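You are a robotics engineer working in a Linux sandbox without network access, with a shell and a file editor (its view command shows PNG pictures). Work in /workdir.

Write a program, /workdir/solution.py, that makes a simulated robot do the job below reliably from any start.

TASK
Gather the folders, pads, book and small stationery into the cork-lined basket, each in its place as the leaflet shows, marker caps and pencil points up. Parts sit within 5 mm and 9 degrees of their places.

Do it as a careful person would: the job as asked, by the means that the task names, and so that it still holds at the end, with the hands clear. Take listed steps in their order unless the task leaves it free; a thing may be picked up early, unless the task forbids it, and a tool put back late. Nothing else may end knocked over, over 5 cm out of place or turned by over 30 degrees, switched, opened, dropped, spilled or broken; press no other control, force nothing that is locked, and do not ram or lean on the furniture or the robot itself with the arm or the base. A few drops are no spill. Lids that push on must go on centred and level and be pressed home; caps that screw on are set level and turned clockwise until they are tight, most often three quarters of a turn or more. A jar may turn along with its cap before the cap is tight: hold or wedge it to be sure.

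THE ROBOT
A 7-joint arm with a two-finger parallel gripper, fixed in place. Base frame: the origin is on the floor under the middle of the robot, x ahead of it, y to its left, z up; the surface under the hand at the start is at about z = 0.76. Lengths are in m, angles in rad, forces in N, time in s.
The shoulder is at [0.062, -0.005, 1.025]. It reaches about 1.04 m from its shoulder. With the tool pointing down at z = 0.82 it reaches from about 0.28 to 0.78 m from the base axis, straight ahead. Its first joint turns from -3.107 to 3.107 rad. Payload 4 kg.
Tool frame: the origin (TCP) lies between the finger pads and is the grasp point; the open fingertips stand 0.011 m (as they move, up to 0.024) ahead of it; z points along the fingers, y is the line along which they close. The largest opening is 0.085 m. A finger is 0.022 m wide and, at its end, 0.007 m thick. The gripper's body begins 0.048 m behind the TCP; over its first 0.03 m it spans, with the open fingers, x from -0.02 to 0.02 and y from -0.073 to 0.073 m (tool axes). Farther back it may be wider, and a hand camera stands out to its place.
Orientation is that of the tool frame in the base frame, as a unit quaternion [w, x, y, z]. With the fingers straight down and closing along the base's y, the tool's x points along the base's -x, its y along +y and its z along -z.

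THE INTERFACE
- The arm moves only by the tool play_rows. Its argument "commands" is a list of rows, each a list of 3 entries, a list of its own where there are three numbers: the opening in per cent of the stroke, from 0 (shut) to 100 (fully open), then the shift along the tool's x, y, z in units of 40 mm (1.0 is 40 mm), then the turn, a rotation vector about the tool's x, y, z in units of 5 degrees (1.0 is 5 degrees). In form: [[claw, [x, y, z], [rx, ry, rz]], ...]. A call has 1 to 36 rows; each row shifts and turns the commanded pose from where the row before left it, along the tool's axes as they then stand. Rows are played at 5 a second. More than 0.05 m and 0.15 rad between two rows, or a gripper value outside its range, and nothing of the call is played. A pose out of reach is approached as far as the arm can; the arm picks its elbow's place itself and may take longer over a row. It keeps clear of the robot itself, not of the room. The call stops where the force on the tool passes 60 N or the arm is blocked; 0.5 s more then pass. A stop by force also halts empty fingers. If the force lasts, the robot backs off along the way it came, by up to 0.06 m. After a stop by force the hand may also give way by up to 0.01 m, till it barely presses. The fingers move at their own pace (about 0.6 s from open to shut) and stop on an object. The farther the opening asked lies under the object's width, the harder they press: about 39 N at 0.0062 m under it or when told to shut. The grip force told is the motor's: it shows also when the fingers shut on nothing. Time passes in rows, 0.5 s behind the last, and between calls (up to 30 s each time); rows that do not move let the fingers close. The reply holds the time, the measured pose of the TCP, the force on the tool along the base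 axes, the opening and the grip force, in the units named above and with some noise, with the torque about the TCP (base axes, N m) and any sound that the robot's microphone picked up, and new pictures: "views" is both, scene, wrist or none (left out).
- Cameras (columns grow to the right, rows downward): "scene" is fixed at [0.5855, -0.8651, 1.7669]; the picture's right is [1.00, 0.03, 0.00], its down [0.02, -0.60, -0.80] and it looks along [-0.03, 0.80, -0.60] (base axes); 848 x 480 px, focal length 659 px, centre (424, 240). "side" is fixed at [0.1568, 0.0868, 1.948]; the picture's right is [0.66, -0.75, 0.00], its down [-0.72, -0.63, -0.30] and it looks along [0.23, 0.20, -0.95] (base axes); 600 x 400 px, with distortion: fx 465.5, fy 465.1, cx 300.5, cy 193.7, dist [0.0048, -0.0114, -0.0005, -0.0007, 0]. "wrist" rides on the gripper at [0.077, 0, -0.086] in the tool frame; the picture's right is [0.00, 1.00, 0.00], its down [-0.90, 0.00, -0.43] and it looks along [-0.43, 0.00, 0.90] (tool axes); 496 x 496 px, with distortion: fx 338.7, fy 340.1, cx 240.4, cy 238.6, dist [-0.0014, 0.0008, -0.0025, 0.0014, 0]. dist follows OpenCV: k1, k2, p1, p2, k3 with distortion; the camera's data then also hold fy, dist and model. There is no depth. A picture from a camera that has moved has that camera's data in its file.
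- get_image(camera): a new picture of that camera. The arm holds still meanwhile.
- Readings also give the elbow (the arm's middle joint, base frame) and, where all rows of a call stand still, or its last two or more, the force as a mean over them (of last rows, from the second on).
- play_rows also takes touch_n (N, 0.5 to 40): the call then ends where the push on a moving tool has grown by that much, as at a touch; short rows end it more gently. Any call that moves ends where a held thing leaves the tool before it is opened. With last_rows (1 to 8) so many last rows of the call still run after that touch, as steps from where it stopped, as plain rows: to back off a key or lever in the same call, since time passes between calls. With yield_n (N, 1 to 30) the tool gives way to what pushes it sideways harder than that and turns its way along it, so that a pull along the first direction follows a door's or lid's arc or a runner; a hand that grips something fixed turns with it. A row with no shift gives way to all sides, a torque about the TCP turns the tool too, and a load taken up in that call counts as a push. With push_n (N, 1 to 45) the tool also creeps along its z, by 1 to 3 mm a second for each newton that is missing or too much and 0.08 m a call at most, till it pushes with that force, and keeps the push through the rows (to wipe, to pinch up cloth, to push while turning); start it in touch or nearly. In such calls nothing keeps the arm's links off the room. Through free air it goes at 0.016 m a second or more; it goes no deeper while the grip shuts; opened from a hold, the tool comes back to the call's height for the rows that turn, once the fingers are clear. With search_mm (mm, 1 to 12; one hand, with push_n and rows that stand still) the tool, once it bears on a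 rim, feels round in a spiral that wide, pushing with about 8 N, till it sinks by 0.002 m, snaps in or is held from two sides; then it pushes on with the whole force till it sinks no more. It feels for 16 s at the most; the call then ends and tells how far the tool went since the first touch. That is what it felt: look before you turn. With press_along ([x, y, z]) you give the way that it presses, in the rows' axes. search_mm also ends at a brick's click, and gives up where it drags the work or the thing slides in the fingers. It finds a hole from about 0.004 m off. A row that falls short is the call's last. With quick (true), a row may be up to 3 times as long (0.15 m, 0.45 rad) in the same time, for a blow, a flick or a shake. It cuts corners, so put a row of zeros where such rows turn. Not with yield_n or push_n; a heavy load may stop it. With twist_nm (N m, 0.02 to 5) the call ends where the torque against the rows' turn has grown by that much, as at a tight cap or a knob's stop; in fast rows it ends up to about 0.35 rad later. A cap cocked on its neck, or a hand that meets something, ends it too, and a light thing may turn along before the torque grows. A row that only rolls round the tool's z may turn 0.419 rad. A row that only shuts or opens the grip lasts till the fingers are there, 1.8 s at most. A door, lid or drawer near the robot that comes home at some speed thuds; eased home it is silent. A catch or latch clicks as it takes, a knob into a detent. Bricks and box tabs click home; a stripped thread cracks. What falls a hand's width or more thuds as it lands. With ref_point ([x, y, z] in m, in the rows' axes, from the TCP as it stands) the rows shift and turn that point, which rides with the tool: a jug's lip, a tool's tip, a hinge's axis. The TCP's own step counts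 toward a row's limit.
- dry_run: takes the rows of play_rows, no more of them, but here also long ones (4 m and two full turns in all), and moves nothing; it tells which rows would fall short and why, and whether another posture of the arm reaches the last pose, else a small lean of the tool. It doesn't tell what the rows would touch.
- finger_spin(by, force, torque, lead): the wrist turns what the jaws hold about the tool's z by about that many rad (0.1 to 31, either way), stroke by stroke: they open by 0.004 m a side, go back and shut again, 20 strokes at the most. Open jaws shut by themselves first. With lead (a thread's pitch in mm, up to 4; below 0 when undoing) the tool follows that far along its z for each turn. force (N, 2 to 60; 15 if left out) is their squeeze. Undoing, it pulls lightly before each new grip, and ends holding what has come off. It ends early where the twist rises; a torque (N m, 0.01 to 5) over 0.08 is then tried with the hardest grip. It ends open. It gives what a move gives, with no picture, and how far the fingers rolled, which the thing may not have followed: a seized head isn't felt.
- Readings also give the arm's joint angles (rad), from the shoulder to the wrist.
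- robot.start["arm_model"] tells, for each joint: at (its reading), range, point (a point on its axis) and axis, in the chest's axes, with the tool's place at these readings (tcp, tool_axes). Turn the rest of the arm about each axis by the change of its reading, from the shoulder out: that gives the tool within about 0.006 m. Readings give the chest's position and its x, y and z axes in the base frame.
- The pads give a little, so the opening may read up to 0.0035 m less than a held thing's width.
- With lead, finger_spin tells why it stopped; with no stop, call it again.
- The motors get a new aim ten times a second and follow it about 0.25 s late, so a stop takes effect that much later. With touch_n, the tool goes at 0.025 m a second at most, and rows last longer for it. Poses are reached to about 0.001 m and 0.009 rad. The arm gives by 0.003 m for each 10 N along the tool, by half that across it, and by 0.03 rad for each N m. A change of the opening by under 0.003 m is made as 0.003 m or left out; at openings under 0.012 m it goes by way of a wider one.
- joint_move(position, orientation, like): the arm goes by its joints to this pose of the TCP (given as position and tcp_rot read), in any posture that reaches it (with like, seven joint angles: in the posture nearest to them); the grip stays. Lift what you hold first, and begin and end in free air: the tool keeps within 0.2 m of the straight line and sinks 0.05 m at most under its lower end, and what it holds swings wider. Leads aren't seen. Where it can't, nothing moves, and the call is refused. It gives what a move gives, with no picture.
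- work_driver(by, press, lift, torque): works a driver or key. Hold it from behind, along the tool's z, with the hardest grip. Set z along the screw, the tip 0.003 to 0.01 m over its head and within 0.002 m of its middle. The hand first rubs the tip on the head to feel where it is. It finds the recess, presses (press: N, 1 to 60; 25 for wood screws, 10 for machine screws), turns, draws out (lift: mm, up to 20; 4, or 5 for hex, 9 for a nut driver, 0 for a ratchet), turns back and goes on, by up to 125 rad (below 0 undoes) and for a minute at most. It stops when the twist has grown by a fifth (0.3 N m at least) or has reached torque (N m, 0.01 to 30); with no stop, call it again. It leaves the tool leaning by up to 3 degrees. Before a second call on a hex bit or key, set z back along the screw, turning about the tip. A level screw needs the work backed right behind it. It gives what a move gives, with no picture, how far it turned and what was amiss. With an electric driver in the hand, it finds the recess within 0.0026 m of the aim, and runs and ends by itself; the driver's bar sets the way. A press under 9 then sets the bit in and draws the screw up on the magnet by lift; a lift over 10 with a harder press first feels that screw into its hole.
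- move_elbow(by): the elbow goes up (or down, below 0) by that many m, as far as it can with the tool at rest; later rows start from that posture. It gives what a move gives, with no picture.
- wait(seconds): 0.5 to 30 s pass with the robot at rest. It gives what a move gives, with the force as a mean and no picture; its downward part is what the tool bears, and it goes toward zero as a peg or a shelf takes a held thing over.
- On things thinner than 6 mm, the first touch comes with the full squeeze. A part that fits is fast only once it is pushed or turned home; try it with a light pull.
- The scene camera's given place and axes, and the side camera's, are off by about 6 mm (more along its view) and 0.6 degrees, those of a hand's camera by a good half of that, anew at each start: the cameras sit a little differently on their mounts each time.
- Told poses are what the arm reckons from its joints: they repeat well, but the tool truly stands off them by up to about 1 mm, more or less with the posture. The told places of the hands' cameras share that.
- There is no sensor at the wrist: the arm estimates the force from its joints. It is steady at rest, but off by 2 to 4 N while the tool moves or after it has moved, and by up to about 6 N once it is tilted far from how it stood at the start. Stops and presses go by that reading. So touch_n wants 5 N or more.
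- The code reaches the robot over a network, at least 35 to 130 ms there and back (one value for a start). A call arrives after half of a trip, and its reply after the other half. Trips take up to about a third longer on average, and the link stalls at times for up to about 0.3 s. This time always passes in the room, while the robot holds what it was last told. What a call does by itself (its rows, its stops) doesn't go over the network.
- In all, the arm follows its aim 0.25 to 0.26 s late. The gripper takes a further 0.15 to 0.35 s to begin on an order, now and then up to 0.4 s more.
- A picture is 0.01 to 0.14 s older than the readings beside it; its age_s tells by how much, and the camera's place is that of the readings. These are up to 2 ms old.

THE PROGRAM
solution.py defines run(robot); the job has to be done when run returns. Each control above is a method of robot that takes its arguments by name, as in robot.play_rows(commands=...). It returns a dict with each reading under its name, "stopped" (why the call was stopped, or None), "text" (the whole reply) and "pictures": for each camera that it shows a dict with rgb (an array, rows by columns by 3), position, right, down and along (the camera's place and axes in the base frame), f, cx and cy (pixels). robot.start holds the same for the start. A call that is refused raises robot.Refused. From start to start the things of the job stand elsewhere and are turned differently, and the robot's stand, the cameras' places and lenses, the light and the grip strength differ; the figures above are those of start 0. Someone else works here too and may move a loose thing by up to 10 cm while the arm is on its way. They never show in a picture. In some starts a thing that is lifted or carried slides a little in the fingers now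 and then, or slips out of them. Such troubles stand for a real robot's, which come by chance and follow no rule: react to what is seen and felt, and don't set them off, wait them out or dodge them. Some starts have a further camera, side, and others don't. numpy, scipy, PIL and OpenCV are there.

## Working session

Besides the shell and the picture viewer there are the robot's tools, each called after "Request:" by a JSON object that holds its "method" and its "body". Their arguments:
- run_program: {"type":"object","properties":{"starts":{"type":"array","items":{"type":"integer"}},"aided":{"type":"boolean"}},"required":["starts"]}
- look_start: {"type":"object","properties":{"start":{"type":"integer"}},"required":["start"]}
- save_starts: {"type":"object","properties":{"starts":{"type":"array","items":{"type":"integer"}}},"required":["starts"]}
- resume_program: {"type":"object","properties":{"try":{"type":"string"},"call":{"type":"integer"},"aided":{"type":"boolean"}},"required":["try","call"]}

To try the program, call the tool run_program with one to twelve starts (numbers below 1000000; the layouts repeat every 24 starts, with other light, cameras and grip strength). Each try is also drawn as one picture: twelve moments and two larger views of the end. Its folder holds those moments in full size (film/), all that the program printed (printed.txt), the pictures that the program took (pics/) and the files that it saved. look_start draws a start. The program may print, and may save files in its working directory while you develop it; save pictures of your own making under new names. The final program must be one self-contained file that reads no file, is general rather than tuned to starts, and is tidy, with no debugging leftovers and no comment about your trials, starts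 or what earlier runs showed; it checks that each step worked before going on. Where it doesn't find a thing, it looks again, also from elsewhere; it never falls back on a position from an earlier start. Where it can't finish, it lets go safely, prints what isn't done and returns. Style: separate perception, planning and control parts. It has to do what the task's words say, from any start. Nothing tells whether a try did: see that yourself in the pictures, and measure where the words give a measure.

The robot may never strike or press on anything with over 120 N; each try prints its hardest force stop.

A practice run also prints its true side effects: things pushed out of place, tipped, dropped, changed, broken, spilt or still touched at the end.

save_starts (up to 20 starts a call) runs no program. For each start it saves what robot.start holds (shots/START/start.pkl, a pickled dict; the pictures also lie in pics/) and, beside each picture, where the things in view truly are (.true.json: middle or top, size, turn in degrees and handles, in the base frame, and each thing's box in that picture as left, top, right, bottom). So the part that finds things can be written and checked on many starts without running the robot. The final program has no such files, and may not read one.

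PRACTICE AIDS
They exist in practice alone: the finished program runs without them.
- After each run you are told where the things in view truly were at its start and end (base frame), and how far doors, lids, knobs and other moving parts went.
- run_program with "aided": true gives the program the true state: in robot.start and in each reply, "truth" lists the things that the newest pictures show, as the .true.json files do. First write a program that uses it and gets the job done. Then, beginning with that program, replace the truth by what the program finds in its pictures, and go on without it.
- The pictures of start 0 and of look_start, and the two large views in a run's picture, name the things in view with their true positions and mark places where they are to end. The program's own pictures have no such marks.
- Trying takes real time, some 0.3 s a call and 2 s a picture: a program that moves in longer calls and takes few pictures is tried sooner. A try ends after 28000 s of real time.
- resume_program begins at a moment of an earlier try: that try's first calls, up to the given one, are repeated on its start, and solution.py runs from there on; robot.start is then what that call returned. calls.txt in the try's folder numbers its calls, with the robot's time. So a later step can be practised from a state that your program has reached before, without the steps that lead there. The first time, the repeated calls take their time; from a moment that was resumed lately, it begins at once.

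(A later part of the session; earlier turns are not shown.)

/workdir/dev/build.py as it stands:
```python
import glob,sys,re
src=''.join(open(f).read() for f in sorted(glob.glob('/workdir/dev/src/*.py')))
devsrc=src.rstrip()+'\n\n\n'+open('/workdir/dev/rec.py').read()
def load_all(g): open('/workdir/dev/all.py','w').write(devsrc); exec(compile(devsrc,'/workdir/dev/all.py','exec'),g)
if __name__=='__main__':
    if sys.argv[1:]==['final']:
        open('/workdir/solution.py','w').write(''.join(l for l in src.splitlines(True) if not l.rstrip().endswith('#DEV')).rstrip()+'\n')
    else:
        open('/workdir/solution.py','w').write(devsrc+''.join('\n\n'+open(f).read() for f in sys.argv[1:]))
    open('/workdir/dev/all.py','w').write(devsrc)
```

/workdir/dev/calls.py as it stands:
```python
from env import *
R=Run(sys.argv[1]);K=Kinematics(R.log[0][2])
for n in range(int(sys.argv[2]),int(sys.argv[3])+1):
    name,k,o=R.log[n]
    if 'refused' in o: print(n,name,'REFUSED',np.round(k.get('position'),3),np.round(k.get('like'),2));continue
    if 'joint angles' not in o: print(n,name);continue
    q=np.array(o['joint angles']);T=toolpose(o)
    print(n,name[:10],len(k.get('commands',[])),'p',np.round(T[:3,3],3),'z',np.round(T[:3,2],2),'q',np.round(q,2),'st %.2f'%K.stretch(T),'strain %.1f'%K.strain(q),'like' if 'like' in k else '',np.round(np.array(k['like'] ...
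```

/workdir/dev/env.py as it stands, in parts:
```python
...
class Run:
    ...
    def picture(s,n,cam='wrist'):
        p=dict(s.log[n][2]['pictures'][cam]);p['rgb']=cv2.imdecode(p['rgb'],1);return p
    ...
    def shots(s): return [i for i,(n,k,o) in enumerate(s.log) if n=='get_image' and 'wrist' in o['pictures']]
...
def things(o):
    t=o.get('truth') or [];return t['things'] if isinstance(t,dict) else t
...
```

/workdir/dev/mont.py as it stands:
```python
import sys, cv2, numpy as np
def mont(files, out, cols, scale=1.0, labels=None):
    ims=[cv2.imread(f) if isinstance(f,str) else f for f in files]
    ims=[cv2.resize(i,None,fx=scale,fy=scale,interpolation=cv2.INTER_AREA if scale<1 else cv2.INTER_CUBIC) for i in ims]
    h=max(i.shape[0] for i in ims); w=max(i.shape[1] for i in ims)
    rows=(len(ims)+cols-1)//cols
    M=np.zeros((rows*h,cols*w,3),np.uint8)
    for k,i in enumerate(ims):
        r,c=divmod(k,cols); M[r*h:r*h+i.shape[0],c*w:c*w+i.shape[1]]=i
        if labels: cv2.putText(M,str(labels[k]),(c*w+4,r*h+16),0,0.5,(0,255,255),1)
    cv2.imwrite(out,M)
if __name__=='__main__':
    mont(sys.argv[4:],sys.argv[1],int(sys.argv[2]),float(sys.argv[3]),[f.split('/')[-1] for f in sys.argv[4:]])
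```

Request:
{"method": "run_program", "body": {"starts": [78,77,79,82,96,97,98,99,100,104,105,107], "aided": true}}

```text
start 78: the program ran to its end; ended at 1604 s after 774 calls; force stops 0; side effects: tidy green marker on the floor; picture: runs/018_start78/film.png
truly, at the start (base frame, m): manila folder middle [0.215, 0.572, 0.878], turned 34.0 degrees; payroll folder middle [0.191, 0.607, 0.878], turned 34.0 degrees; steno pad middle [0.307, 0.579, 0.872], turned 34.0 degrees; steno pad middle [0.198, 0.454, 0.872], turned 34.0 degrees; spiral notebook middle [0.33, 0.544, 0.862], turned 34.0 degrees; spiral notebook middle [0.175, 0.489, 0.862], turned 34.0 degrees; paperback book middle [0.337, 0.499, 0.852], turned 34.0 degrees; battery pack middle [0.213, 0.414, 0.82], turned 34.0 degrees; pencil middle [0.667, 0.103, 0.779], turned -48.0 degrees; pencil middle [0.721, 0.044, 0.779], turned -48.0 degrees; flip chart marker middle [0.694, 0.073, 0.783], turned -48.0 degrees; flip chart marker middle [0.748, 0.014, 0.783], turned -48.0 degrees; flip chart marker middle [0.64, 0.132, 0.783], turned -48.0 degrees; stapler middle [0.467, 0.054, 0.774], turned -16.0 degrees; stapler middle [0.278, 0.233, 0.774], turned -132.0 degrees; wall charger middle [0.629, -0.111, 0.79], turned -74.0 degrees
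truly, at the end (base frame, m): manila folder middle [0.553, 0.369, 0.88], turned -45.0 degrees; payroll folder middle [0.537, 0.353, 0.88], turned -45.0 degrees; steno pad middle [0.463, 0.388, 0.875], turned -45.0 degrees; steno pad middle [0.572, 0.279, 0.875], turned -45.0 degrees; spiral notebook middle [0.444, 0.371, 0.865], turned -45.0 degrees; spiral notebook middle [0.554, 0.258, 0.865], turned -45.0 degrees; paperback book middle [0.409, 0.36, 0.86], turned -45.0 degrees; battery pack middle [0.485, 0.285, 0.843], turned -45.0 degrees; pencil middle [0.544, 0.221, 0.86], turned 2.0 degrees; pencil middle [0.572, 0.194, 0.86], turned -30.0 degrees; flip chart marker middle [0.495, 0.217, 0.846], turned 40.0 degrees; flip chart marker middle [0.571, -0.339, 0.008], turned 116.0 degrees; flip chart marker middle [0.548, 0.165, 0.846], turned -15.0 degrees; stapler middle [0.367, 0.336, 0.821], turned -45.0 degrees; stapler middle [0.438, 0.269, 0.821], turned -45.0 degrees; wall charger middle [0.319, 0.325, 0.83], turned 135.0 degrees
Not done: the green marker (it was not found).

start 77: the program ran to its end; ended at 2815 s after 1252 calls; force stops 0; side effects: none; picture: runs/018_start77/film.png
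truly, at the start (base frame, m): manila folder middle [0.511, 0.256, 0.878], turned -1.0 degrees; payroll folder middle [0.511, 0.298, 0.878], turned -1.0 degrees; steno pad middle [0.59, 0.209, 0.872], turned -1.0 degrees; steno pad middle [0.429, 0.169, 0.872], turned -1.0 degrees; spiral notebook middle [0.589, 0.167, 0.862], turned -1.0 degrees; spiral notebook middle [0.43, 0.211, 0.862], turned -1.0 degrees; paperback book middle [0.568, 0.125, 0.852], turned -1.0 degrees; battery pack middle [0.418, 0.128, 0.82], turned -1.0 degrees; pencil middle [0.535, -0.445, 0.779], turned -90.0 degrees; pencil middle [0.534, -0.525, 0.779], turned -90.0 degrees; flip chart marker middle [0.535, -0.486, 0.783], turned -90.0 degrees; flip chart marker middle [0.534, -0.566, 0.783], turned -90.0 degrees; flip chart marker middle [0.535, -0.406, 0.783], turned -90.0 degrees; stapler middle [0.308, -0.229, 0.774], turned -177.0 degrees; stapler middle [0.292, 0.071, 0.774], turned 80.0 degrees; wall charger middle [0.29, -0.505, 0.79], turned -43.0 degrees
truly, at the end (base frame, m): manila folder middle [0.603, -0.13, 0.88], turned -90.0 degrees; payroll folder middle [0.579, -0.131, 0.88], turned -90.0 degrees; steno pad middle [0.553, -0.05, 0.875], turned -90.0 degrees; steno pad middle [0.552, -0.209, 0.875], turned -90.0 degrees; spiral notebook middle [0.526, -0.051, 0.865], turned -90.0 degrees; spiral notebook middle [0.525, -0.212, 0.865], turned -90.0 degrees; paperback book middle [0.493, -0.032, 0.86], turned -90.0 degrees; battery pack middle [0.493, -0.142, 0.843], turned -90.0 degrees; pencil middle [0.493, -0.226, 0.86], turned -75.0 degrees; pencil middle [0.493, -0.267, 0.86], turned -55.0 degrees; flip chart marker middle [0.455, -0.197, 0.846], turned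 -17.0 degrees; flip chart marker middle [0.453, -0.236, 0.846], turned -60.0 degrees; flip chart marker middle [0.455, -0.271, 0.846], turned 179.0 degrees; stapler middle [0.447, -0.02, 0.821], turned -90.0 degrees; stapler middle [0.449, -0.121, 0.821], turned -90.0 degrees; wall charger middle [0.405, 0.004, 0.83], turned 90.0 degrees

start 79: the program ran to its end; ended at 2238 s after 1018 calls; force stops 0; side effects: none; picture: runs/018_start79/film.png
truly, at the start (base frame, m): manila folder middle [0.539, 0.407, 0.878], turned -14.0 degrees; payroll folder middle [0.549, 0.447, 0.878], turned -14.0 degrees; steno pad middle [0.606, 0.343, 0.872], turned -14.0 degrees; steno pad middle [0.44, 0.341, 0.872], turned -14.0 degrees; spiral notebook middle [0.596, 0.302, 0.862], turned -14.0 degrees; spiral notebook middle [0.45, 0.382, 0.862], turned -14.0 degrees; paperback book middle [0.566, 0.267, 0.852], turned -14.0 degrees; battery pack middle [0.421, 0.303, 0.82], turned -14.0 degrees; pencil middle [0.522, -0.272, 0.779], turned -90.0 degrees; pencil middle [0.522, -0.352, 0.779], turned -90.0 degrees; flip chart marker middle [0.522, -0.313, 0.783], turned -90.0 degrees; flip chart marker middle [0.522, -0.393, 0.783], turned -90.0 degrees; flip chart marker middle [0.522, -0.233, 0.783], turned -90.0 degrees; stapler middle [0.313, -0.112, 0.774], turned 122.0 degrees; stapler middle [0.313, 0.156, 0.774], turned -177.0 degrees; wall charger middle [0.386, -0.314, 0.79], turned 130.0 degrees
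truly, at the end (base frame, m): manila folder middle [0.604, 0.019, 0.88], turned -90.0 degrees; payroll folder middle [0.579, 0.02, 0.88], turned -90.0 degrees; steno pad middle [0.551, 0.101, 0.875], turned -90.0 degrees; steno pad middle [0.553, -0.058, 0.875], turned -90.0 degrees; spiral notebook middle [0.526, 0.101, 0.865], turned -90.0 degrees; spiral notebook middle [0.524, -0.061, 0.865], turned -90.0 degrees; paperback book middle [0.494, 0.118, 0.86], turned -90.0 degrees; battery pack middle [0.484, 0.307, 0.803], turned 149.0 degrees; pencil middle [0.493, -0.078, 0.86], turned -29.0 degrees; pencil middle [0.492, -0.116, 0.86], turned -31.0 degrees; flip chart marker middle [0.455, -0.047, 0.846], turned -17.0 degrees; flip chart marker middle [0.454, -0.085, 0.846], turned 1.0 degrees; flip chart marker middle [0.454, -0.121, 0.846], turned -2.0 degrees; stapler middle [0.447, 0.129, 0.821], turned -90.0 degrees; stapler middle [0.449, 0.029, 0.821], turned -90.0 degrees; wall charger middle [0.406, 0.155, 0.83], turned -90.0 degrees
Not done: the battery pack (there is no way to take it).

start 82: the program ran to its end; ended at 1282 s after 545 calls; force stops 0; side effects: none; picture: runs/018_start82/film.png
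truly, at the start (base frame, m): manila folder middle [0.589, 0.397, 0.878], turned -6.0 degrees; payroll folder middle [0.593, 0.438, 0.878], turned -6.0 degrees; steno pad middle [0.664, 0.343, 0.872], turned -6.0 degrees; steno pad middle [0.5, 0.318, 0.872], turned -6.0 degrees; spiral notebook middle [0.659, 0.301, 0.862], turned -6.0 degrees; spiral notebook middle [0.504, 0.36, 0.862], turned -6.0 degrees; paperback book middle [0.635, 0.262, 0.852], turned -6.0 degrees; battery pack middle [0.486, 0.277, 0.82], turned -6.0 degrees; pencil middle [0.497, -0.257, 0.779], turned -105.0 degrees; pencil middle [0.477, -0.335, 0.779], turned -105.0 degrees; flip chart marker middle [0.487, -0.297, 0.783], turned -105.0 degrees; flip chart marker middle [0.467, -0.374, 0.783], turned -105.0 degrees; flip chart marker middle [0.507, -0.219, 0.783], turned -105.0 degrees; stapler middle [0.346, -0.221, 0.774], turned 162.0 degrees; stapler middle [0.308, -0.04, 0.774], turned 158.0 degrees; wall charger middle [0.314, 0.236, 0.79], turned 156.0 degrees
truly, at the end (base frame, m): manila folder middle [0.603, 0.019, 0.88], turned -90.0 degrees; payroll folder middle [0.579, 0.019, 0.88], turned -90.0 degrees; steno pad middle [0.552, 0.098, 0.875], turned -90.0 degrees; steno pad middle [0.554, -0.059, 0.875], turned -90.0 degrees; spiral notebook middle [0.525, 0.098, 0.865], turned -90.0 degrees; spiral notebook middle [0.525, -0.059, 0.865], turned -90.0 degrees; paperback book middle [0.493, 0.116, 0.86], turned -90.0 degrees; battery pack middle [0.493, 0.006, 0.843], turned -90.0 degrees; pencil middle [0.492, -0.08, 0.86], turned -27.0 degrees; pencil middle [0.491, -0.119, 0.86], turned -29.0 degrees; flip chart marker middle [0.454, -0.048, 0.846], turned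 -15.0 degrees; flip chart marker middle [0.454, -0.086, 0.846], turned 0.0 degrees; flip chart marker middle [0.455, -0.121, 0.846], turned 0.0 degrees; stapler middle [0.447, 0.127, 0.821], turned -90.0 degrees; stapler middle [0.448, 0.028, 0.821], turned -90.0 degrees; wall charger middle [0.405, 0.155, 0.83], turned 91.0 degrees

start 96: the program ran to its end; ended at 1383 s after 573 calls; force stops 0; side effects: none; picture: runs/018_start96/film.png
truly, at the start (base frame, m): manila folder middle [0.132, 0.612, 0.878], turned 41.0 degrees; payroll folder middle [0.105, 0.644, 0.878], turned 41.0 degrees; steno pad middle [0.222, 0.63, 0.872], turned 41.0 degrees; steno pad middle [0.129, 0.493, 0.872], turned 41.0 degrees; spiral notebook middle [0.25, 0.598, 0.862], turned 41.0 degrees; spiral notebook middle [0.101, 0.525, 0.862], turned 41.0 degrees; paperback book middle [0.262, 0.553, 0.852], turned 41.0 degrees; battery pack middle [0.148, 0.455, 0.82], turned 41.0 degrees; pencil middle [0.667, 0.14, 0.779], turned -44.0 degrees; pencil middle [0.725, 0.085, 0.779], turned -44.0 degrees; flip chart marker middle [0.696, 0.112, 0.783], turned -44.0 degrees; flip chart marker middle [0.754, 0.056, 0.783], turned -44.0 degrees; flip chart marker middle [0.639, 0.168, 0.783], turned -44.0 degrees; stapler middle [0.348, 0.142, 0.774], turned -173.0 degrees; stapler middle [0.164, 0.324, 0.774], turned 23.0 degrees; wall charger middle [0.431, 0.102, 0.79], turned 33.0 degrees
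truly, at the end (base frame, m): manila folder middle [0.52, 0.405, 0.88], turned -45.0 degrees; payroll folder middle [0.502, 0.387, 0.88], turned -45.0 degrees; steno pad middle [0.425, 0.427, 0.875], turned -45.0 degrees; steno pad middle [0.539, 0.313, 0.875], turned -45.0 degrees; spiral notebook middle [0.409, 0.405, 0.865], turned -45.0 degrees; spiral notebook middle [0.519, 0.294, 0.865], turned -45.0 degrees; paperback book middle [0.373, 0.395, 0.86], turned -45.0 degrees; battery pack middle [0.449, 0.32, 0.843], turned -44.0 degrees; pencil middle [0.509, 0.257, 0.86], turned -11.0 degrees; pencil middle [0.536, 0.229, 0.86], turned -31.0 degrees; flip chart marker middle [0.461, 0.252, 0.846], turned -83.0 degrees; flip chart marker middle [0.486, 0.227, 0.846], turned 3.0 degrees; flip chart marker middle [0.513, 0.201, 0.846], turned 15.0 degrees; stapler middle [0.331, 0.372, 0.821], turned -45.0 degrees; stapler middle [0.404, 0.303, 0.821], turned -45.0 degrees; wall charger middle [0.283, 0.36, 0.83], turned 134.0 degrees

start 97: the program ran to its end; ended at 1321 s after 547 calls; force stops 0; side effects: none; picture: runs/018_start97/film.png
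truly, at the start (base frame, m): manila folder middle [0.528, 0.376, 0.878], turned -23.0 degrees; payroll folder middle [0.545, 0.415, 0.878], turned -23.0 degrees; steno pad middle [0.584, 0.303, 0.872], turned -23.0 degrees; steno pad middle [0.421, 0.326, 0.872], turned -23.0 degrees; spiral notebook middle [0.568, 0.264, 0.862], turned -23.0 degrees; spiral notebook middle [0.437, 0.365, 0.862], turned -23.0 degrees; paperback book middle [0.533, 0.234, 0.852], turned -23.0 degrees; battery pack middle [0.395, 0.292, 0.82], turned -23.0 degrees; pencil middle [0.491, -0.322, 0.779], turned -76.0 degrees; pencil middle [0.511, -0.4, 0.779], turned -76.0 degrees; flip chart marker middle [0.501, -0.362, 0.783], turned -76.0 degrees; flip chart marker middle [0.521, -0.439, 0.783], turned -76.0 degrees; flip chart marker middle [0.481, -0.284, 0.783], turned -76.0 degrees; stapler middle [0.302, -0.144, 0.774], turned -148.0 degrees; stapler middle [0.328, 0.042, 0.774], turned -102.0 degrees; wall charger middle [0.285, -0.283, 0.79], turned 24.0 degrees
truly, at the end (base frame, m): manila folder middle [0.604, -0.03, 0.88], turned -90.0 degrees; payroll folder middle [0.579, -0.03, 0.88], turned -90.0 degrees; steno pad middle [0.552, 0.052, 0.875], turned -90.0 degrees; steno pad middle [0.553, -0.112, 0.875], turned -90.0 degrees; spiral notebook middle [0.527, 0.05, 0.865], turned -90.0 degrees; spiral notebook middle [0.526, -0.11, 0.865], turned -90.0 degrees; paperback book middle [0.494, 0.068, 0.86], turned -90.0 degrees; battery pack middle [0.493, -0.042, 0.843], turned -90.0 degrees; pencil middle [0.493, -0.129, 0.86], turned -26.0 degrees; pencil middle [0.492, -0.168, 0.86], turned -33.0 degrees; flip chart marker middle [0.454, -0.096, 0.846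], turned -17.0 degrees; flip chart marker middle [0.453, -0.135, 0.846], turned -16.0 degrees; flip chart marker middle [0.455, -0.171, 0.846], turned -15.0 degrees; stapler middle [0.447, 0.079, 0.821], turned -90.0 degrees; stapler middle [0.448, -0.022, 0.821], turned -90.0 degrees; wall charger middle [0.405, 0.104, 0.83], turned 90.0 degrees

start 98: the program ran to its end; ended at 1382 s after 587 calls; force stops 0; side effects: none; picture: runs/018_start98/film.png
truly, at the start (base frame, m): manila folder middle [0.164, 0.581, 0.878], turned 53.0 degrees; payroll folder middle [0.131, 0.607, 0.878], turned 53.0 degrees; steno pad middle [0.249, 0.617, 0.872], turned 53.0 degrees; steno pad middle [0.185, 0.464, 0.872], turned 53.0 degrees; spiral notebook middle [0.282, 0.591, 0.862], turned 53.0 degrees; spiral notebook middle [0.152, 0.49, 0.862], turned 53.0 degrees; paperback book middle [0.303, 0.55, 0.852], turned 53.0 degrees; battery pack middle [0.212, 0.431, 0.82], turned 53.0 degrees; pencil middle [0.672, 0.127, 0.779], turned -46.0 degrees; pencil middle [0.728, 0.07, 0.779], turned -46.0 degrees; flip chart marker middle [0.7, 0.098, 0.783], turned -46.0 degrees; flip chart marker middle [0.756, 0.041, 0.783], turned -46.0 degrees; flip chart marker middle [0.644, 0.155, 0.783], turned -46.0 degrees; stapler middle [0.396, 0.098, 0.774], turned 158.0 degrees; stapler middle [0.249, 0.249, 0.774], turned -106.0 degrees; wall charger middle [0.79, -0.027, 0.79], turned -13.0 degrees
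truly, at the end (base frame, m): manila folder middle [0.519, 0.405, 0.88], turned -45.0 degrees; payroll folder middle [0.501, 0.387, 0.88], turned -45.0 degrees; steno pad middle [0.427, 0.423, 0.875], turned -45.0 degrees; steno pad middle [0.539, 0.312, 0.875], turned -45.0 degrees; spiral notebook middle [0.408, 0.406, 0.865], turned -45.0 degrees; spiral notebook middle [0.519, 0.294, 0.865], turned -45.0 degrees; paperback book middle [0.372, 0.396, 0.86], turned -45.0 degrees; battery pack middle [0.45, 0.32, 0.843], turned -46.0 degrees; pencil middle [0.509, 0.256, 0.86], turned 18.0 degrees; pencil middle [0.538, 0.23, 0.86], turned -15.0 degrees; flip chart marker middle [0.463, 0.252, 0.846], turned -81.0 degrees; flip chart marker middle [0.487, 0.225, 0.846], turned -1.0 degrees; flip chart marker middle [0.513, 0.199, 0.846], turned 29.0 degrees; stapler middle [0.331, 0.372, 0.821], turned -45.0 degrees; stapler middle [0.403, 0.304, 0.821], turned -45.0 degrees; wall charger middle [0.283, 0.361, 0.83], turned -46.0 degrees

start 99: the program ran to its end; ended at 1219 s after 503 calls; force stops 0; side effects: none; picture: runs/018_start99/film.png
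truly, at the start (base frame, m): manila folder middle [0.269, 0.634, 0.878], turned 53.0 degrees; payroll folder middle [0.235, 0.659, 0.878], turned 53.0 degrees; steno pad middle [0.353, 0.671, 0.872], turned 53.0 degrees; steno pad middle [0.291, 0.517, 0.872], turned 53.0 degrees; spiral notebook middle [0.387, 0.645, 0.862], turned 53.0 degrees; spiral notebook middle [0.258, 0.542, 0.862], turned 53.0 degrees; paperback book middle [0.408, 0.605, 0.852], turned 53.0 degrees; battery pack middle [0.319, 0.484, 0.82], turned 53.0 degrees; pencil middle [0.7, 0.095, 0.779], turned -42.0 degrees; pencil middle [0.76, 0.042, 0.779], turned -42.0 degrees; flip chart marker middle [0.731, 0.068, 0.783], turned -42.0 degrees; flip chart marker middle [0.79, 0.014, 0.783], turned -42.0 degrees; flip chart marker middle [0.671, 0.121, 0.783], turned -42.0 degrees; stapler middle [0.442, 0.061, 0.774], turned 65.0 degrees; stapler middle [0.341, 0.205, 0.774], turned -32.0 degrees; wall charger middle [0.698, -0.163, 0.79], turned 3.0 degrees
truly, at the end (base frame, m): manila folder middle [0.554, 0.37, 0.88], turned -45.0 degrees; payroll folder middle [0.537, 0.353, 0.88], turned -45.0 degrees; steno pad middle [0.464, 0.39, 0.875], turned -45.0 degrees; steno pad middle [0.574, 0.277, 0.875], turned -45.0 degrees; spiral notebook middle [0.444, 0.37, 0.865], turned -45.0 degrees; spiral notebook middle [0.555, 0.258, 0.865], turned -45.0 degrees; paperback book middle [0.406, 0.362, 0.86], turned -45.0 degrees; battery pack middle [0.485, 0.285, 0.843], turned -45.0 degrees; pencil middle [0.545, 0.223, 0.86], turned -14.0 degrees; pencil middle [0.573, 0.194, 0.86], turned -10.0 degrees; flip chart marker middle [0.496, 0.218, 0.846], turned 38.0 degrees; flip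 chart marker middle [0.523, 0.19, 0.846], turned -7.0 degrees; flip chart marker middle [0.548, 0.164, 0.846], turned 16.0 degrees; stapler middle [0.366, 0.337, 0.821], turned -45.0 degrees; stapler middle [0.441, 0.268, 0.821], turned -45.0 degrees; wall charger middle [0.319, 0.326, 0.83], turned 135.0 degrees

start 100: the program ran to its end; ended at 1093 s after 481 calls; force stops 0; side effects: none; picture: runs/018_start100/film.png
truly, at the start (base frame, m): manila folder middle [0.51, 0.337, 0.878], turned -2.0 degrees; payroll folder middle [0.512, 0.379, 0.878], turned -2.0 degrees; steno pad middle [0.588, 0.288, 0.872], turned -2.0 degrees; steno pad middle [0.426, 0.253, 0.872], turned -2.0 degrees; spiral notebook middle [0.586, 0.246, 0.862], turned -2.0 degrees; spiral notebook middle [0.428, 0.295, 0.862], turned -2.0 degrees; paperback book middle [0.565, 0.205, 0.852], turned -2.0 degrees; battery pack middle [0.415, 0.211, 0.82], turned -2.0 degrees; pencil middle [0.514, -0.317, 0.779], turned -89.0 degrees; pencil middle [0.515, -0.397, 0.779], turned -89.0 degrees; flip chart marker middle [0.515, -0.358, 0.783], turned -89.0 degrees; flip chart marker middle [0.516, -0.438, 0.783], turned -89.0 degrees; flip chart marker middle [0.513, -0.278, 0.783], turned -89.0 degrees; stapler middle [0.306, -0.163, 0.774], turned -103.0 degrees; stapler middle [0.319, 0.089, 0.774], turned 43.0 degrees; wall charger middle [0.373, -0.273, 0.79], turned -58.0 degrees
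truly, at the end (base frame, m): manila folder middle [0.604, -0.03, 0.88], turned -90.0 degrees; payroll folder middle [0.579, -0.031, 0.88], turned -90.0 degrees; steno pad middle [0.553, 0.052, 0.875], turned -90.0 degrees; steno pad middle [0.552, -0.109, 0.875], turned -90.0 degrees; spiral notebook middle [0.525, 0.05, 0.865], turned -90.0 degrees; spiral notebook middle [0.525, -0.112, 0.865], turned -90.0 degrees; paperback book middle [0.493, 0.067, 0.86], turned -90.0 degrees; battery pack middle [0.493, -0.042, 0.843], turned -90.0 degrees; pencil middle [0.493, -0.127, 0.86], turned -28.0 degrees; pencil middle [0.491, -0.169, 0.86], turned -30.0 degrees; flip chart marker middle [0.454, -0.097, 0.846], turned -17.0 degrees; flip chart marker middle [0.454, -0.135, 0.846], turned -16.0 degrees; flip chart marker middle [0.454, -0.171, 0.846], turned -14.0 degrees; stapler middle [0.447, 0.079, 0.821], turned -90.0 degrees; stapler middle [0.448, -0.022, 0.821], turned -91.0 degrees; wall charger middle [0.405, 0.106, 0.83], turned 90.0 degrees

start 104: the program ran to its end; ended at 2257 s after 895 calls; force stops 0; side effects: none; picture: runs/018_start104/film.png
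truly, at the start (base frame, m): manila folder middle [0.21, 0.66, 0.878], turned 42.0 degrees; payroll folder middle [0.182, 0.691, 0.878], turned 42.0 degrees; steno pad middle [0.3, 0.68, 0.872], turned 42.0 degrees; steno pad middle [0.21, 0.541, 0.872], turned 42.0 degrees; spiral notebook middle [0.328, 0.649, 0.862], turned 42.0 degrees; spiral notebook middle [0.182, 0.572, 0.862], turned 42.0 degrees; paperback book middle [0.342, 0.605, 0.852], turned 42.0 degrees; battery pack middle [0.231, 0.503, 0.82], turned 42.0 degrees; pencil middle [0.672, 0.14, 0.779], turned -55.0 degrees; pencil middle [0.719, 0.075, 0.779], turned -55.0 degrees; flip chart marker middle [0.696, 0.106, 0.783], turned -55.0 degrees; flip chart marker middle [0.742, 0.041, 0.783], turned -55.0 degrees; flip chart marker middle [0.65, 0.172, 0.783], turned -55.0 degrees; stapler middle [0.445, 0.15, 0.774], turned 116.0 degrees; stapler middle [0.234, 0.34, 0.774], turned -92.0 degrees; wall charger middle [0.61, -0.045, 0.79], turned 151.0 degrees
truly, at the end (base frame, m): manila folder middle [0.203, 0.644, 0.893], turned 42.0 degrees; payroll folder middle [0.536, 0.422, 0.88], turned -45.0 degrees; steno pad middle [0.462, 0.459, 0.875], turned -45.0 degrees; steno pad middle [0.572, 0.349, 0.875], turned -45.0 degrees; spiral notebook middle [0.443, 0.44, 0.865], turned -45.0 degrees; spiral notebook middle [0.182, 0.572, 0.862], turned 42.0 degrees; paperback book middle [0.406, 0.431, 0.86], turned -45.0 degrees; battery pack middle [0.483, 0.354, 0.843], turned -45.0 degrees; pencil middle [0.544, 0.294, 0.86], turned -14.0 degrees; pencil middle [0.571, 0.265, 0.86], turned -13.0 degrees; flip chart marker middle [0.495, 0.287, 0.846], turned -82.0 degrees; flip chart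 marker middle [0.522, 0.263, 0.846], turned 0.0 degrees; flip chart marker middle [0.549, 0.236, 0.846], turned 16.0 degrees; stapler middle [0.366, 0.408, 0.821], turned -45.0 degrees; stapler middle [0.437, 0.339, 0.821], turned -45.0 degrees; wall charger middle [0.318, 0.396, 0.83], turned 135.0 degrees
Not done: the manila folder (there is no way to take it).
Not done: the black notebook (there is no way to take it).

start 105: the program ran to its end; ended at 5011 s after 2883 calls; force stops 0; side effects: tidy sorter tipped; tidy basket on the floor; tidy sorter on the floor; tidy hr folder on the floor; tidy book on the floor; tidy cells on the floor; picture: runs/018_start105/film.png
truly, at the start (base frame, m): manila folder middle [0.169, 0.637, 0.878], turned 44.0 degrees; payroll folder middle [0.14, 0.667, 0.878], turned 44.0 degrees; steno pad middle [0.259, 0.659, 0.872], turned 44.0 degrees; steno pad middle [0.172, 0.518, 0.872], turned 44.0 degrees; spiral notebook middle [0.288, 0.629, 0.862], turned 44.0 degrees; spiral notebook middle [0.143, 0.549, 0.862], turned 44.0 degrees; paperback book middle [0.302, 0.585, 0.852], turned 44.0 degrees; battery pack middle [0.194, 0.481, 0.82], turned 44.0 degrees; pencil middle [0.669, 0.215, 0.779], turned -45.0 degrees; pencil middle [0.725, 0.159, 0.779], turned -45.0 degrees; flip chart marker middle [0.698, 0.186, 0.783], turned -45.0 degrees; flip chart marker middle [0.754, 0.13, 0.783], turned -45.0 degrees; flip chart marker middle [0.641, 0.243, 0.783], turned -45.0 degrees; stapler middle [0.543, 0.146, 0.774], turned 143.0 degrees; stapler middle [0.278, 0.322, 0.774], turned -67.0 degrees; wall charger middle [0.828, 0.093, 0.79], turned -179.0 degrees
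truly, at the end (base frame, m): manila folder middle [-0.073, 0.348, 0.079], turned -52.0 degrees; payroll folder middle [0.2, 0.893, 0.763], turned 49.0 degrees; steno pad middle [0.661, -0.074, 0.786], turned 42.0 degrees; steno pad middle [-0.031, 0.605, 0.764], turned 122.0 degrees; spiral notebook middle [0.85, 0.095, 0.794], turned 145.0 degrees; spiral notebook middle [-0.002, 0.624, 0.772], turned 124.0 degrees; paperback book middle [0.438, -0.434, 0.008], turned -128.0 degrees; battery pack middle [0.03, 0.284, 0.029], turned -99.0 degrees; pencil middle [0.333, 0.563, 0.764], turned -14.0 degrees; pencil middle [0.829, 0.11, 0.781], turned -35.0 degrees; flip chart marker middle [0.795, 0.142, 0.783], turned -32.0 degrees; flip chart marker middle [0.861, 0.097, 0.783], turned -31.0 degrees; flip chart marker middle [0.167, 0.6, 0.768], turned -40.0 degrees; stapler middle [0.664, 0.007, 0.793], turned 118.0 degrees; stapler middle [0.072, 0.267, 0.014], turned -120.0 degrees; wall charger middle [0.146, 0.301, 0.019], turned -66.0 degrees
Stopped: the manila folder may be lying in the way.
Not done: the manila folder (it was not found).
Not done: the payroll folder (it was not found).
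Not done: the blue steno pad (it was not found).
Not done: the yellow steno pad (it was not found).
Not done: the black notebook (it was not found).
Not done: the red notebook (it was not found).
Not done: the battery pack (it was not found).
Not done: the book (it was not found).
Not done: the left pencil (there is no way to take it).
Not done: the right pencil (it was not found).
Not done: the red marker (it was not found).
Not done: the green marker (it was not found).
Not done: the blue marker (it was not found).
Not done: the yellow stapler (it was not found).
Not done: the red stapler (the basket was not found again).
Not done: the teal charger (it was not found).
Not done: the grey charger (it was not found).
Not done: the glue stick (it was not found).
Not done: the pink cube (it was not found).
Not done: the staple box (it was not found).

start 107: the program ran to its end; ended at 1405 s after 570 calls; force stops 0; side effects: none; picture: runs/018_start107/film.png
truly, at the start (base frame, m): manila folder middle [0.52, 0.443, 0.878], turned -6.0 degrees; payroll folder middle [0.525, 0.485, 0.878], turned -6.0 degrees; steno pad middle [0.594, 0.389, 0.872], turned -6.0 degrees; steno pad middle [0.431, 0.365, 0.872], turned -6.0 degrees; spiral notebook middle [0.59, 0.347, 0.862], turned -6.0 degrees; spiral notebook middle [0.435, 0.407, 0.862], turned -6.0 degrees; paperback book middle [0.565, 0.308, 0.852], turned -6.0 degrees; battery pack middle [0.416, 0.325, 0.82], turned -6.0 degrees; pencil middle [0.527, -0.233, 0.779], turned -93.0 degrees; pencil middle [0.523, -0.313, 0.779], turned -93.0 degrees; flip chart marker middle [0.525, -0.274, 0.783], turned -93.0 degrees; flip chart marker middle [0.521, -0.354, 0.783], turned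 -93.0 degrees; flip chart marker middle [0.529, -0.194, 0.783], turned -93.0 degrees; stapler middle [0.316, -0.017, 0.774], turned 110.0 degrees; stapler middle [0.305, 0.262, 0.774], turned -87.0 degrees; wall charger middle [0.37, -0.236, 0.79], turned 136.0 degrees
truly, at the end (base frame, m): manila folder middle [0.603, 0.07, 0.88], turned -90.0 degrees; payroll folder middle [0.578, 0.071, 0.88], turned -90.0 degrees; steno pad middle [0.551, 0.147, 0.875], turned -90.0 degrees; steno pad middle [0.553, -0.007, 0.875], turned -90.0 degrees; spiral notebook middle [0.526, 0.147, 0.865], turned -89.0 degrees; spiral notebook middle [0.526, -0.007, 0.865], turned -90.0 degrees; paperback book middle [0.494, 0.169, 0.86], turned -90.0 degrees; battery pack middle [0.493, 0.057, 0.843], turned -92.0 degrees; pencil middle [0.491, -0.028, 0.86], turned -32.0 degrees; pencil middle [0.492, -0.068, 0.86], turned -15.0 degrees; flip chart marker middle [0.453, 0.003, 0.846], turned -18.0 degrees; flip chart marker middle [0.455, -0.034, 0.846], turned 0.0 degrees; flip chart marker middle [0.454, -0.07, 0.846], turned 1.0 degrees; stapler middle [0.447, 0.179, 0.821], turned -90.0 degrees; stapler middle [0.449, 0.08, 0.821], turned -90.0 degrees; wall charger middle [0.405, 0.205, 0.83], turned -90.0 degrees
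```

```bash
cd /workdir; cat dev/j2.txt | cut -c1-170 | grep -v "^[0-9]* [0-9]*s $"; wc -l dev/j2.txt; head -48 runs/018_start105/trace.txt | cut -c1-170
```

```text
206 26s battery pack 11.4 (g2.0 t0.0 s9.3); red stapler 12.8 (g3.7 t4.0 s5.1)
207 25s battery pack 10.4 (g2.0 t0.0 s8.4)
209 25s DETOUR battery pack 4.9 (g4.2 t0.0 s0.7) 2s; battery pack 0.7 (g0.0 t0.0 s0.7)
222 34s DETOUR battery pack 10.8 (g4.6 t0.5 s5.8) 2s; battery pack 3.3 (g0.7 t1.7 s1.0)
226 31s battery pack 12.5 (g1.7 t2.4 s8.5); red stapler 14.5 (g3.1 t6.8 s4.6)
229 49s manila folder 12.5 (g5.7 t1.3 s5.5)
237 24s battery pack 10.4 (g2.0 t0.0 s8.4)
40 dev/j2.txt
  13 calibrate sup 1.00 n 5145 mount 0.9 -1.7 -2.7 0.2 -0.6 5.4
  17 REFUSED why it found no way there; nothing moved
  28 rack sup 0.57 n 827
  28 pen rest sup 0.83 n 741
  28 leaflet sup 0.79 n 259
  28 yellow stapler sup 0.74 n 64
  28 red stapler sup 0.76 n 119
  28 teal charger sup 0.91 n 54
  28 grey charger sup 0.88 n 69
  28 glue stick sup 0.57 n 131
  28 pink cube sup 0.95 n 114
  28 staple box sup 0.72 n 73
  28 ==== manila folder t=63 wall 79 cpu 10
  28 plan cost 4.4 final True short 0.0 lean 0.5
  32 track sup 0.80 n 100 d 0.0 0.0 0.1 r -0.0 -0.0 -0.2
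  34 near sup 0.75 n 88 d 0.0 0.0 0.1 r -0.0 -0.0 0.0
  37 grip width 6.0 want 6.0
  41 basket sup 0.96 n 605 d -0.1 0.3 -0.0 r -0.0 0.0 -0.0
  43 basket sup 0.97 n 762 d -0.2 -0.3 0.0 r -0.0 0.0 0.0
  46 insert aside 0.0 0.0 0.0 sunk 47.7 of 48.2 stopped False
  49 seated sup 0.70 n 71 part manila folder lean -0.0 -3.2 -0.0
  49 ==== payroll folder t=125 wall 161 cpu 18
  49 plan cost 3.9 final True short 4.0 lean 0.5
  52 track sup 0.37 n 100 d 0.0 0.0 -0.0 r -0.0 0.0 0.4
  54 near sup 0.45 n 88 d 0.0 0.0 -0.0 r -0.2 0.0 -0.4
  57 grip width 6.0 want 6.0
  61 basket sup 0.54 n 453 d 0.2 -0.2 -0.0 r -0.0 0.0 0.1
  62 STOP call play_rows why stopped in row 11: the force on the tool changed by as much as was ask force 0.3 0.1 -2.7
  63 TROUBLE why the way down was not free
  64 ==== payroll folder t=161 wall 211 cpu 21
  70 basket sup 0.15 n 1324 d 157.0 13.5 0.0 r -0.0 -0.0 -0.4
  75 basket sup 0.16 n 1654 d -21.5 -39.4 0.0 r -0.0 -0.0 -0.1
  78 STOP call play_rows why stopped in row 5: the force on the tool changed by as much as was aske force 2.0 -0.8 1.9
  79 TROUBLE why the way down was not free
  80 ==== payroll folder t=193 wall 275 cpu 24
  83 STOP call play_rows why stopped in row 3: the force on the tool changed by as much as was aske force 2.5 -0.2 1.3
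  84 TROUBLE why the way down was not free
  85 ==== payroll folder t=200 wall 291 cpu 24
  90 basket sup 0.19 n 1262 d -12.8 -8.4 0.2 r -0.0 0.0 -0.2
  94 STOP call play_rows why stopped in row 4: the force on the tool changed by as much as was aske force 2.0 0.4 1.3
  95 TROUBLE why the way down was not free
  96 ==== payroll folder t=217 wall 337 cpu 25
  99 STOP call play_rows why stopped in row 1: the force on the tool changed by as much as was aske force 1.0 -1.1 1.0
 100 TROUBLE why the way down was not free
 101 ==== payroll folder t=222 wall 348 cpu 25
 106 basket sup 0.14 n 1028 d 52.0 -72.7 0.1 r 0.0 -0.0 2.1
 107 NOTE out of reach
 107 NOTE unwind
```

```bash
cd /workdir; for s in 78 79 104 77; do echo "# $s"; grep -E "TROUBLE|STOP call (joint|play_rows why stopped in row [0-9]+: the held)|REFUSED|NOTE (unw|out|basket|squared)" runs/018_start$s/trace.txt | cut -c1-110 | head -9; done
```

```text
# 78
 261 STOP call play_rows why stopped in row 7: the held thing left the tool; the commanded pose is  force -0.5
 261 TROUBLE why it slipped from the fingers
 326 STOP call play_rows why stopped in row 11: the held thing left the tool; the commanded pose is force -1.5
 326 TROUBLE why it slipped from the fingers
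 392 TROUBLE why it was not found
 565 STOP call play_rows why stopped in row 7: the held thing left the tool; the commanded pose is  force -1.6
 565 TROUBLE why it slipped from the fingers
 648 TROUBLE why it was not found
 707 TROUBLE why it was not found
# 79
 196 TROUBLE why it does not stay upright
 284 TROUBLE why it does not stay upright
 369 TROUBLE why it does not stay upright
 377 TROUBLE why it is not where it was
 395 STOP call play_rows why stopped in row 10: the held thing left the tool; the commanded pose is force -0.7
 395 TROUBLE why it slipped from the fingers
 412 TROUBLE why there is no way to take it
 417 TROUBLE why there is no way to take it
 422 TROUBLE why there is no way to take it
# 104
  18 REFUSED why it found no way there; nothing moved
  38 STOP call play_rows why stopped in row 10: the held thing left the tool; the commanded pose is force 0.3 
  38 TROUBLE why it slipped from the fingers
  64 TROUBLE why it does not go into its pocket
  79 TROUBLE why it does not go into its pocket
  94 TROUBLE why it does not go into its pocket
 109 TROUBLE why it does not go into its pocket
 126 TROUBLE why it does not go into its pocket
 209 TROUBLE why the fingers did not get hold of it
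# 77
 213 STOP call play_rows why stopped in row 9: the held thing left the tool; the commanded pose is  force -0.1
 213 TROUBLE why it slipped from the fingers
 363 STOP call play_rows why stopped in row 4: the held thing left the tool; the commanded pose is  force -0.2
 363 TROUBLE why it slipped from the fingers
 409 TROUBLE why it does not go into its pocket
 458 TROUBLE why it does not go into its pocket
 507 TROUBLE why it does not go into its pocket
 556 TROUBLE why it does not go into its pocket
 584 TROUBLE why the way down was not free
```

```bash
cd /workdir/dev; python3 calls.py 018_start105 56 70 | cut -c1-190; python3 - <<'E'
from env import *
R=Run('018_start105')
for i in range(55,72):
    n,k,o=R.log[i]
    print(i,n,o.get('time'),o.get('grip_width'),o.get('wrist_force'),[(t['name'][:7],t['centre'],t.get('tilt')) for t in things(o) if 'folder' in t['name']],'heard' in (o.get('text') or ''))
sc=[i for i,(n,k,o) in enumerate(R.log) if n=='get_image' and 'scene' in o['pictures']][:2];print(sc)
a=[R.picture(i,'scene')['rgb'][:,:,::-1] for i in sc]
w=[cv2.resize(R.picture(i)['rgb'][:,:,::-1],(424,424)) for i in R.shots() if 49<=i<=70]
w=(w[:1]+w[-3:])
cv2.imwrite('a.png',np.vstack([np.hstack(a),np.hstack(w)]));print([i for i in R.shots() if 49<=i<=70])
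E
```

```text
56 play_rows 13 p [0.134 0.668 0.989] z [ 0.27  0.21 -0.94] q [ 1.42  0.8  -0.39  0.94  0.6   1.28 -1.04] st 0.66 strain 0.4   
57 play_rows 2 p [0.134 0.668 0.99 ] z [ 0.28  0.21 -0.94] q [ 1.43  0.8  -0.39  0.95  0.61  1.28 -1.04] st 0.66 strain 0.4   
58 play_rows 10 p [0.134 0.668 1.033] z [ 0.27  0.21 -0.94] q [ 1.44  0.78 -0.39  0.83  0.58  1.4  -0.98] st 0.68 strain 0.4   
59 play_rows 12 p [0.124 0.568 1.23 ] z [ 0.27  0.21 -0.94] q [ 1.46  0.58 -0.48  0.55  0.61  1.86 -0.84] st 0.71 strain 2.0   
60 joint_move 0 p [0.388 0.34  1.23 ] z [ 0.29 -0.2  -0.93] q [ 1.03  0.43 -0.01  0.78  0.39  1.93 -1.7 ] st 0.68 strain 2.4 like  
61 get_image
62 play_rows 13 p [0.473 0.438 1.084] z [ 0.25 -0.23 -0.94] q [ 0.99  0.8   0.01  0.59  0.35  1.8  -1.7 ] st 0.71 strain 0.9   stopped in row 11: the force on the tool
63 play_rows 5 p [0.473 0.437 1.094] z [ 0.26 -0.23 -0.94] q [ 0.99  0.78  0.01  0.59  0.35  1.8  -1.71] st 0.71 strain 0.8   
64 get_image
65 play_rows 6 p [0.438 0.403 1.112] z [ 0.27 -0.22 -0.94] q [ 1.01  0.61  0.    0.86  0.35  1.71 -1.76] st 0.67 strain 0.0   
66 joint_move 0 p [0.404 0.285 1.192] z [ 0.36  0.27 -0.89] q [ 0.69 -0.01 -0.01  1.51  0.02  1.18 -0.11] st 0.54 strain 1.3 like  
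67 get_image
68 joint_move 0 p [0.371 0.325 1.2  ] z [ 0.34  0.32 -0.88] q [ 0.75 -0.02 -0.08  1.5   0.04  1.18 -0.14] st 0.54 strain 2.0 like [-0.3  0.  -0.4 -0.   0.   0.  -0. ] 
69 joint_move 0 p [0.324 0.366 1.192] z [ 0.29  0.34 -0.9 ] q [ 0.13  0.04 -0.87  1.47  0.1   1.19 -0.17] st 0.55 strain 2.4 like  
70 get_image
55 play_rows 135.3 0.02 [1.4, -1.1, 0.9] [('manila ', [0.52, 0.476, 0.88], 0), ('payroll', [0.14, 0.667, 0.878], 2)] False
56 play_rows 138.5 0.02 [0.4, -1.8, -0.5] [('manila ', [0.52, 0.476, 0.88], 0), ('payroll', [0.14, 0.667, 0.878], 2)] False
57 play_rows 140.0 0.006 [1.9, -3.5, 1.2] [('manila ', [0.52, 0.476, 0.88], 0), ('payroll', [0.14, 0.668, 0.877], 2)] False
58 play_rows 143.4 0.0095 [0.6, -0.4, -15.5] [('manila ', [0.52, 0.476, 0.88], 0), ('payroll', [0.13, 0.68, 0.921], 7)] False
59 play_rows 147.5 0.01 [2.9, 0.7, -13.5] [('manila ', [0.52, 0.476, 0.88], 0), ('payroll', [0.118, 0.58, 1.118], 8)] False
60 joint_move 150.9 0.0088 [0.5, 0.9, -15.9] [('manila ', [0.52, 0.476, 0.88], 0), ('payroll', [0.407, 0.352, 1.119], 12)] False
61 get_image None None None [('manila ', [0.52, 0.476, 0.88], 0), ('payroll', [0.407, 0.352, 1.119], 12)] False
62 play_rows 159.8 0.006 [0.3, 0.1, -2.7] [('manila ', [0.52, 0.476, 0.88], 0), ('payroll', [0.477, 0.435, 0.97], 1)] False
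63 play_rows 161.3 0.006 [0.1, 0.0, -2.0] [('manila ', [0.52, 0.476, 0.88], 0), ('payroll', [0.479, 0.436, 0.981], 2)] False
64 get_image None None None [('manila ', [0.52, 0.476, 0.88], 0), ('payroll', [0.479, 0.436, 0.981], 2)] False
65 play_rows 164.1 0.006 [0.8, -0.4, -2.9] [('manila ', [0.52, 0.476, 0.88], 0), ('payroll', [0.445, 0.403, 0.999], 2)] False
66 joint_move 169.5 0.0175 [0.9, 0.0, 4.2] [('manila ', [0.523, 0.48, 0.88], 4), ('payroll', [0.403, 0.361, 1.106], 45)] False
67 get_image None None None [('manila ', [0.523, 0.48, 0.88], 4), ('payroll', [0.403, 0.361, 1.106], 45)] False
68 joint_move 171.5 0.0155 [7.0, -4.2, 17.5] [('manila ', [0.523, 0.48, 0.88], 4), ('payroll', [0.373, 0.4, 1.111], 44)] False
69 joint_move 174.3 0.008 [3.0, -0.6, 6.9] [('manila ', [0.523, 0.48, 0.88], 4), ('payroll', [0.368, 0.439, 1.103], 46)] False
70 get_image None None None [('manila ', [0.523, 0.48, 0.88], 4), ('payroll', [0.368, 0.439, 1.103], 46)] False
71 play_rows 177.1 0.006 [3.2, 1.0, -0.8] [('manila ', [0.523, 0.48, 0.88], 4), ('payroll', [0.379, 0.428, 1.148], 45)] False
[64, 80]
[49, 52, 54, 61, 67, 70]
```

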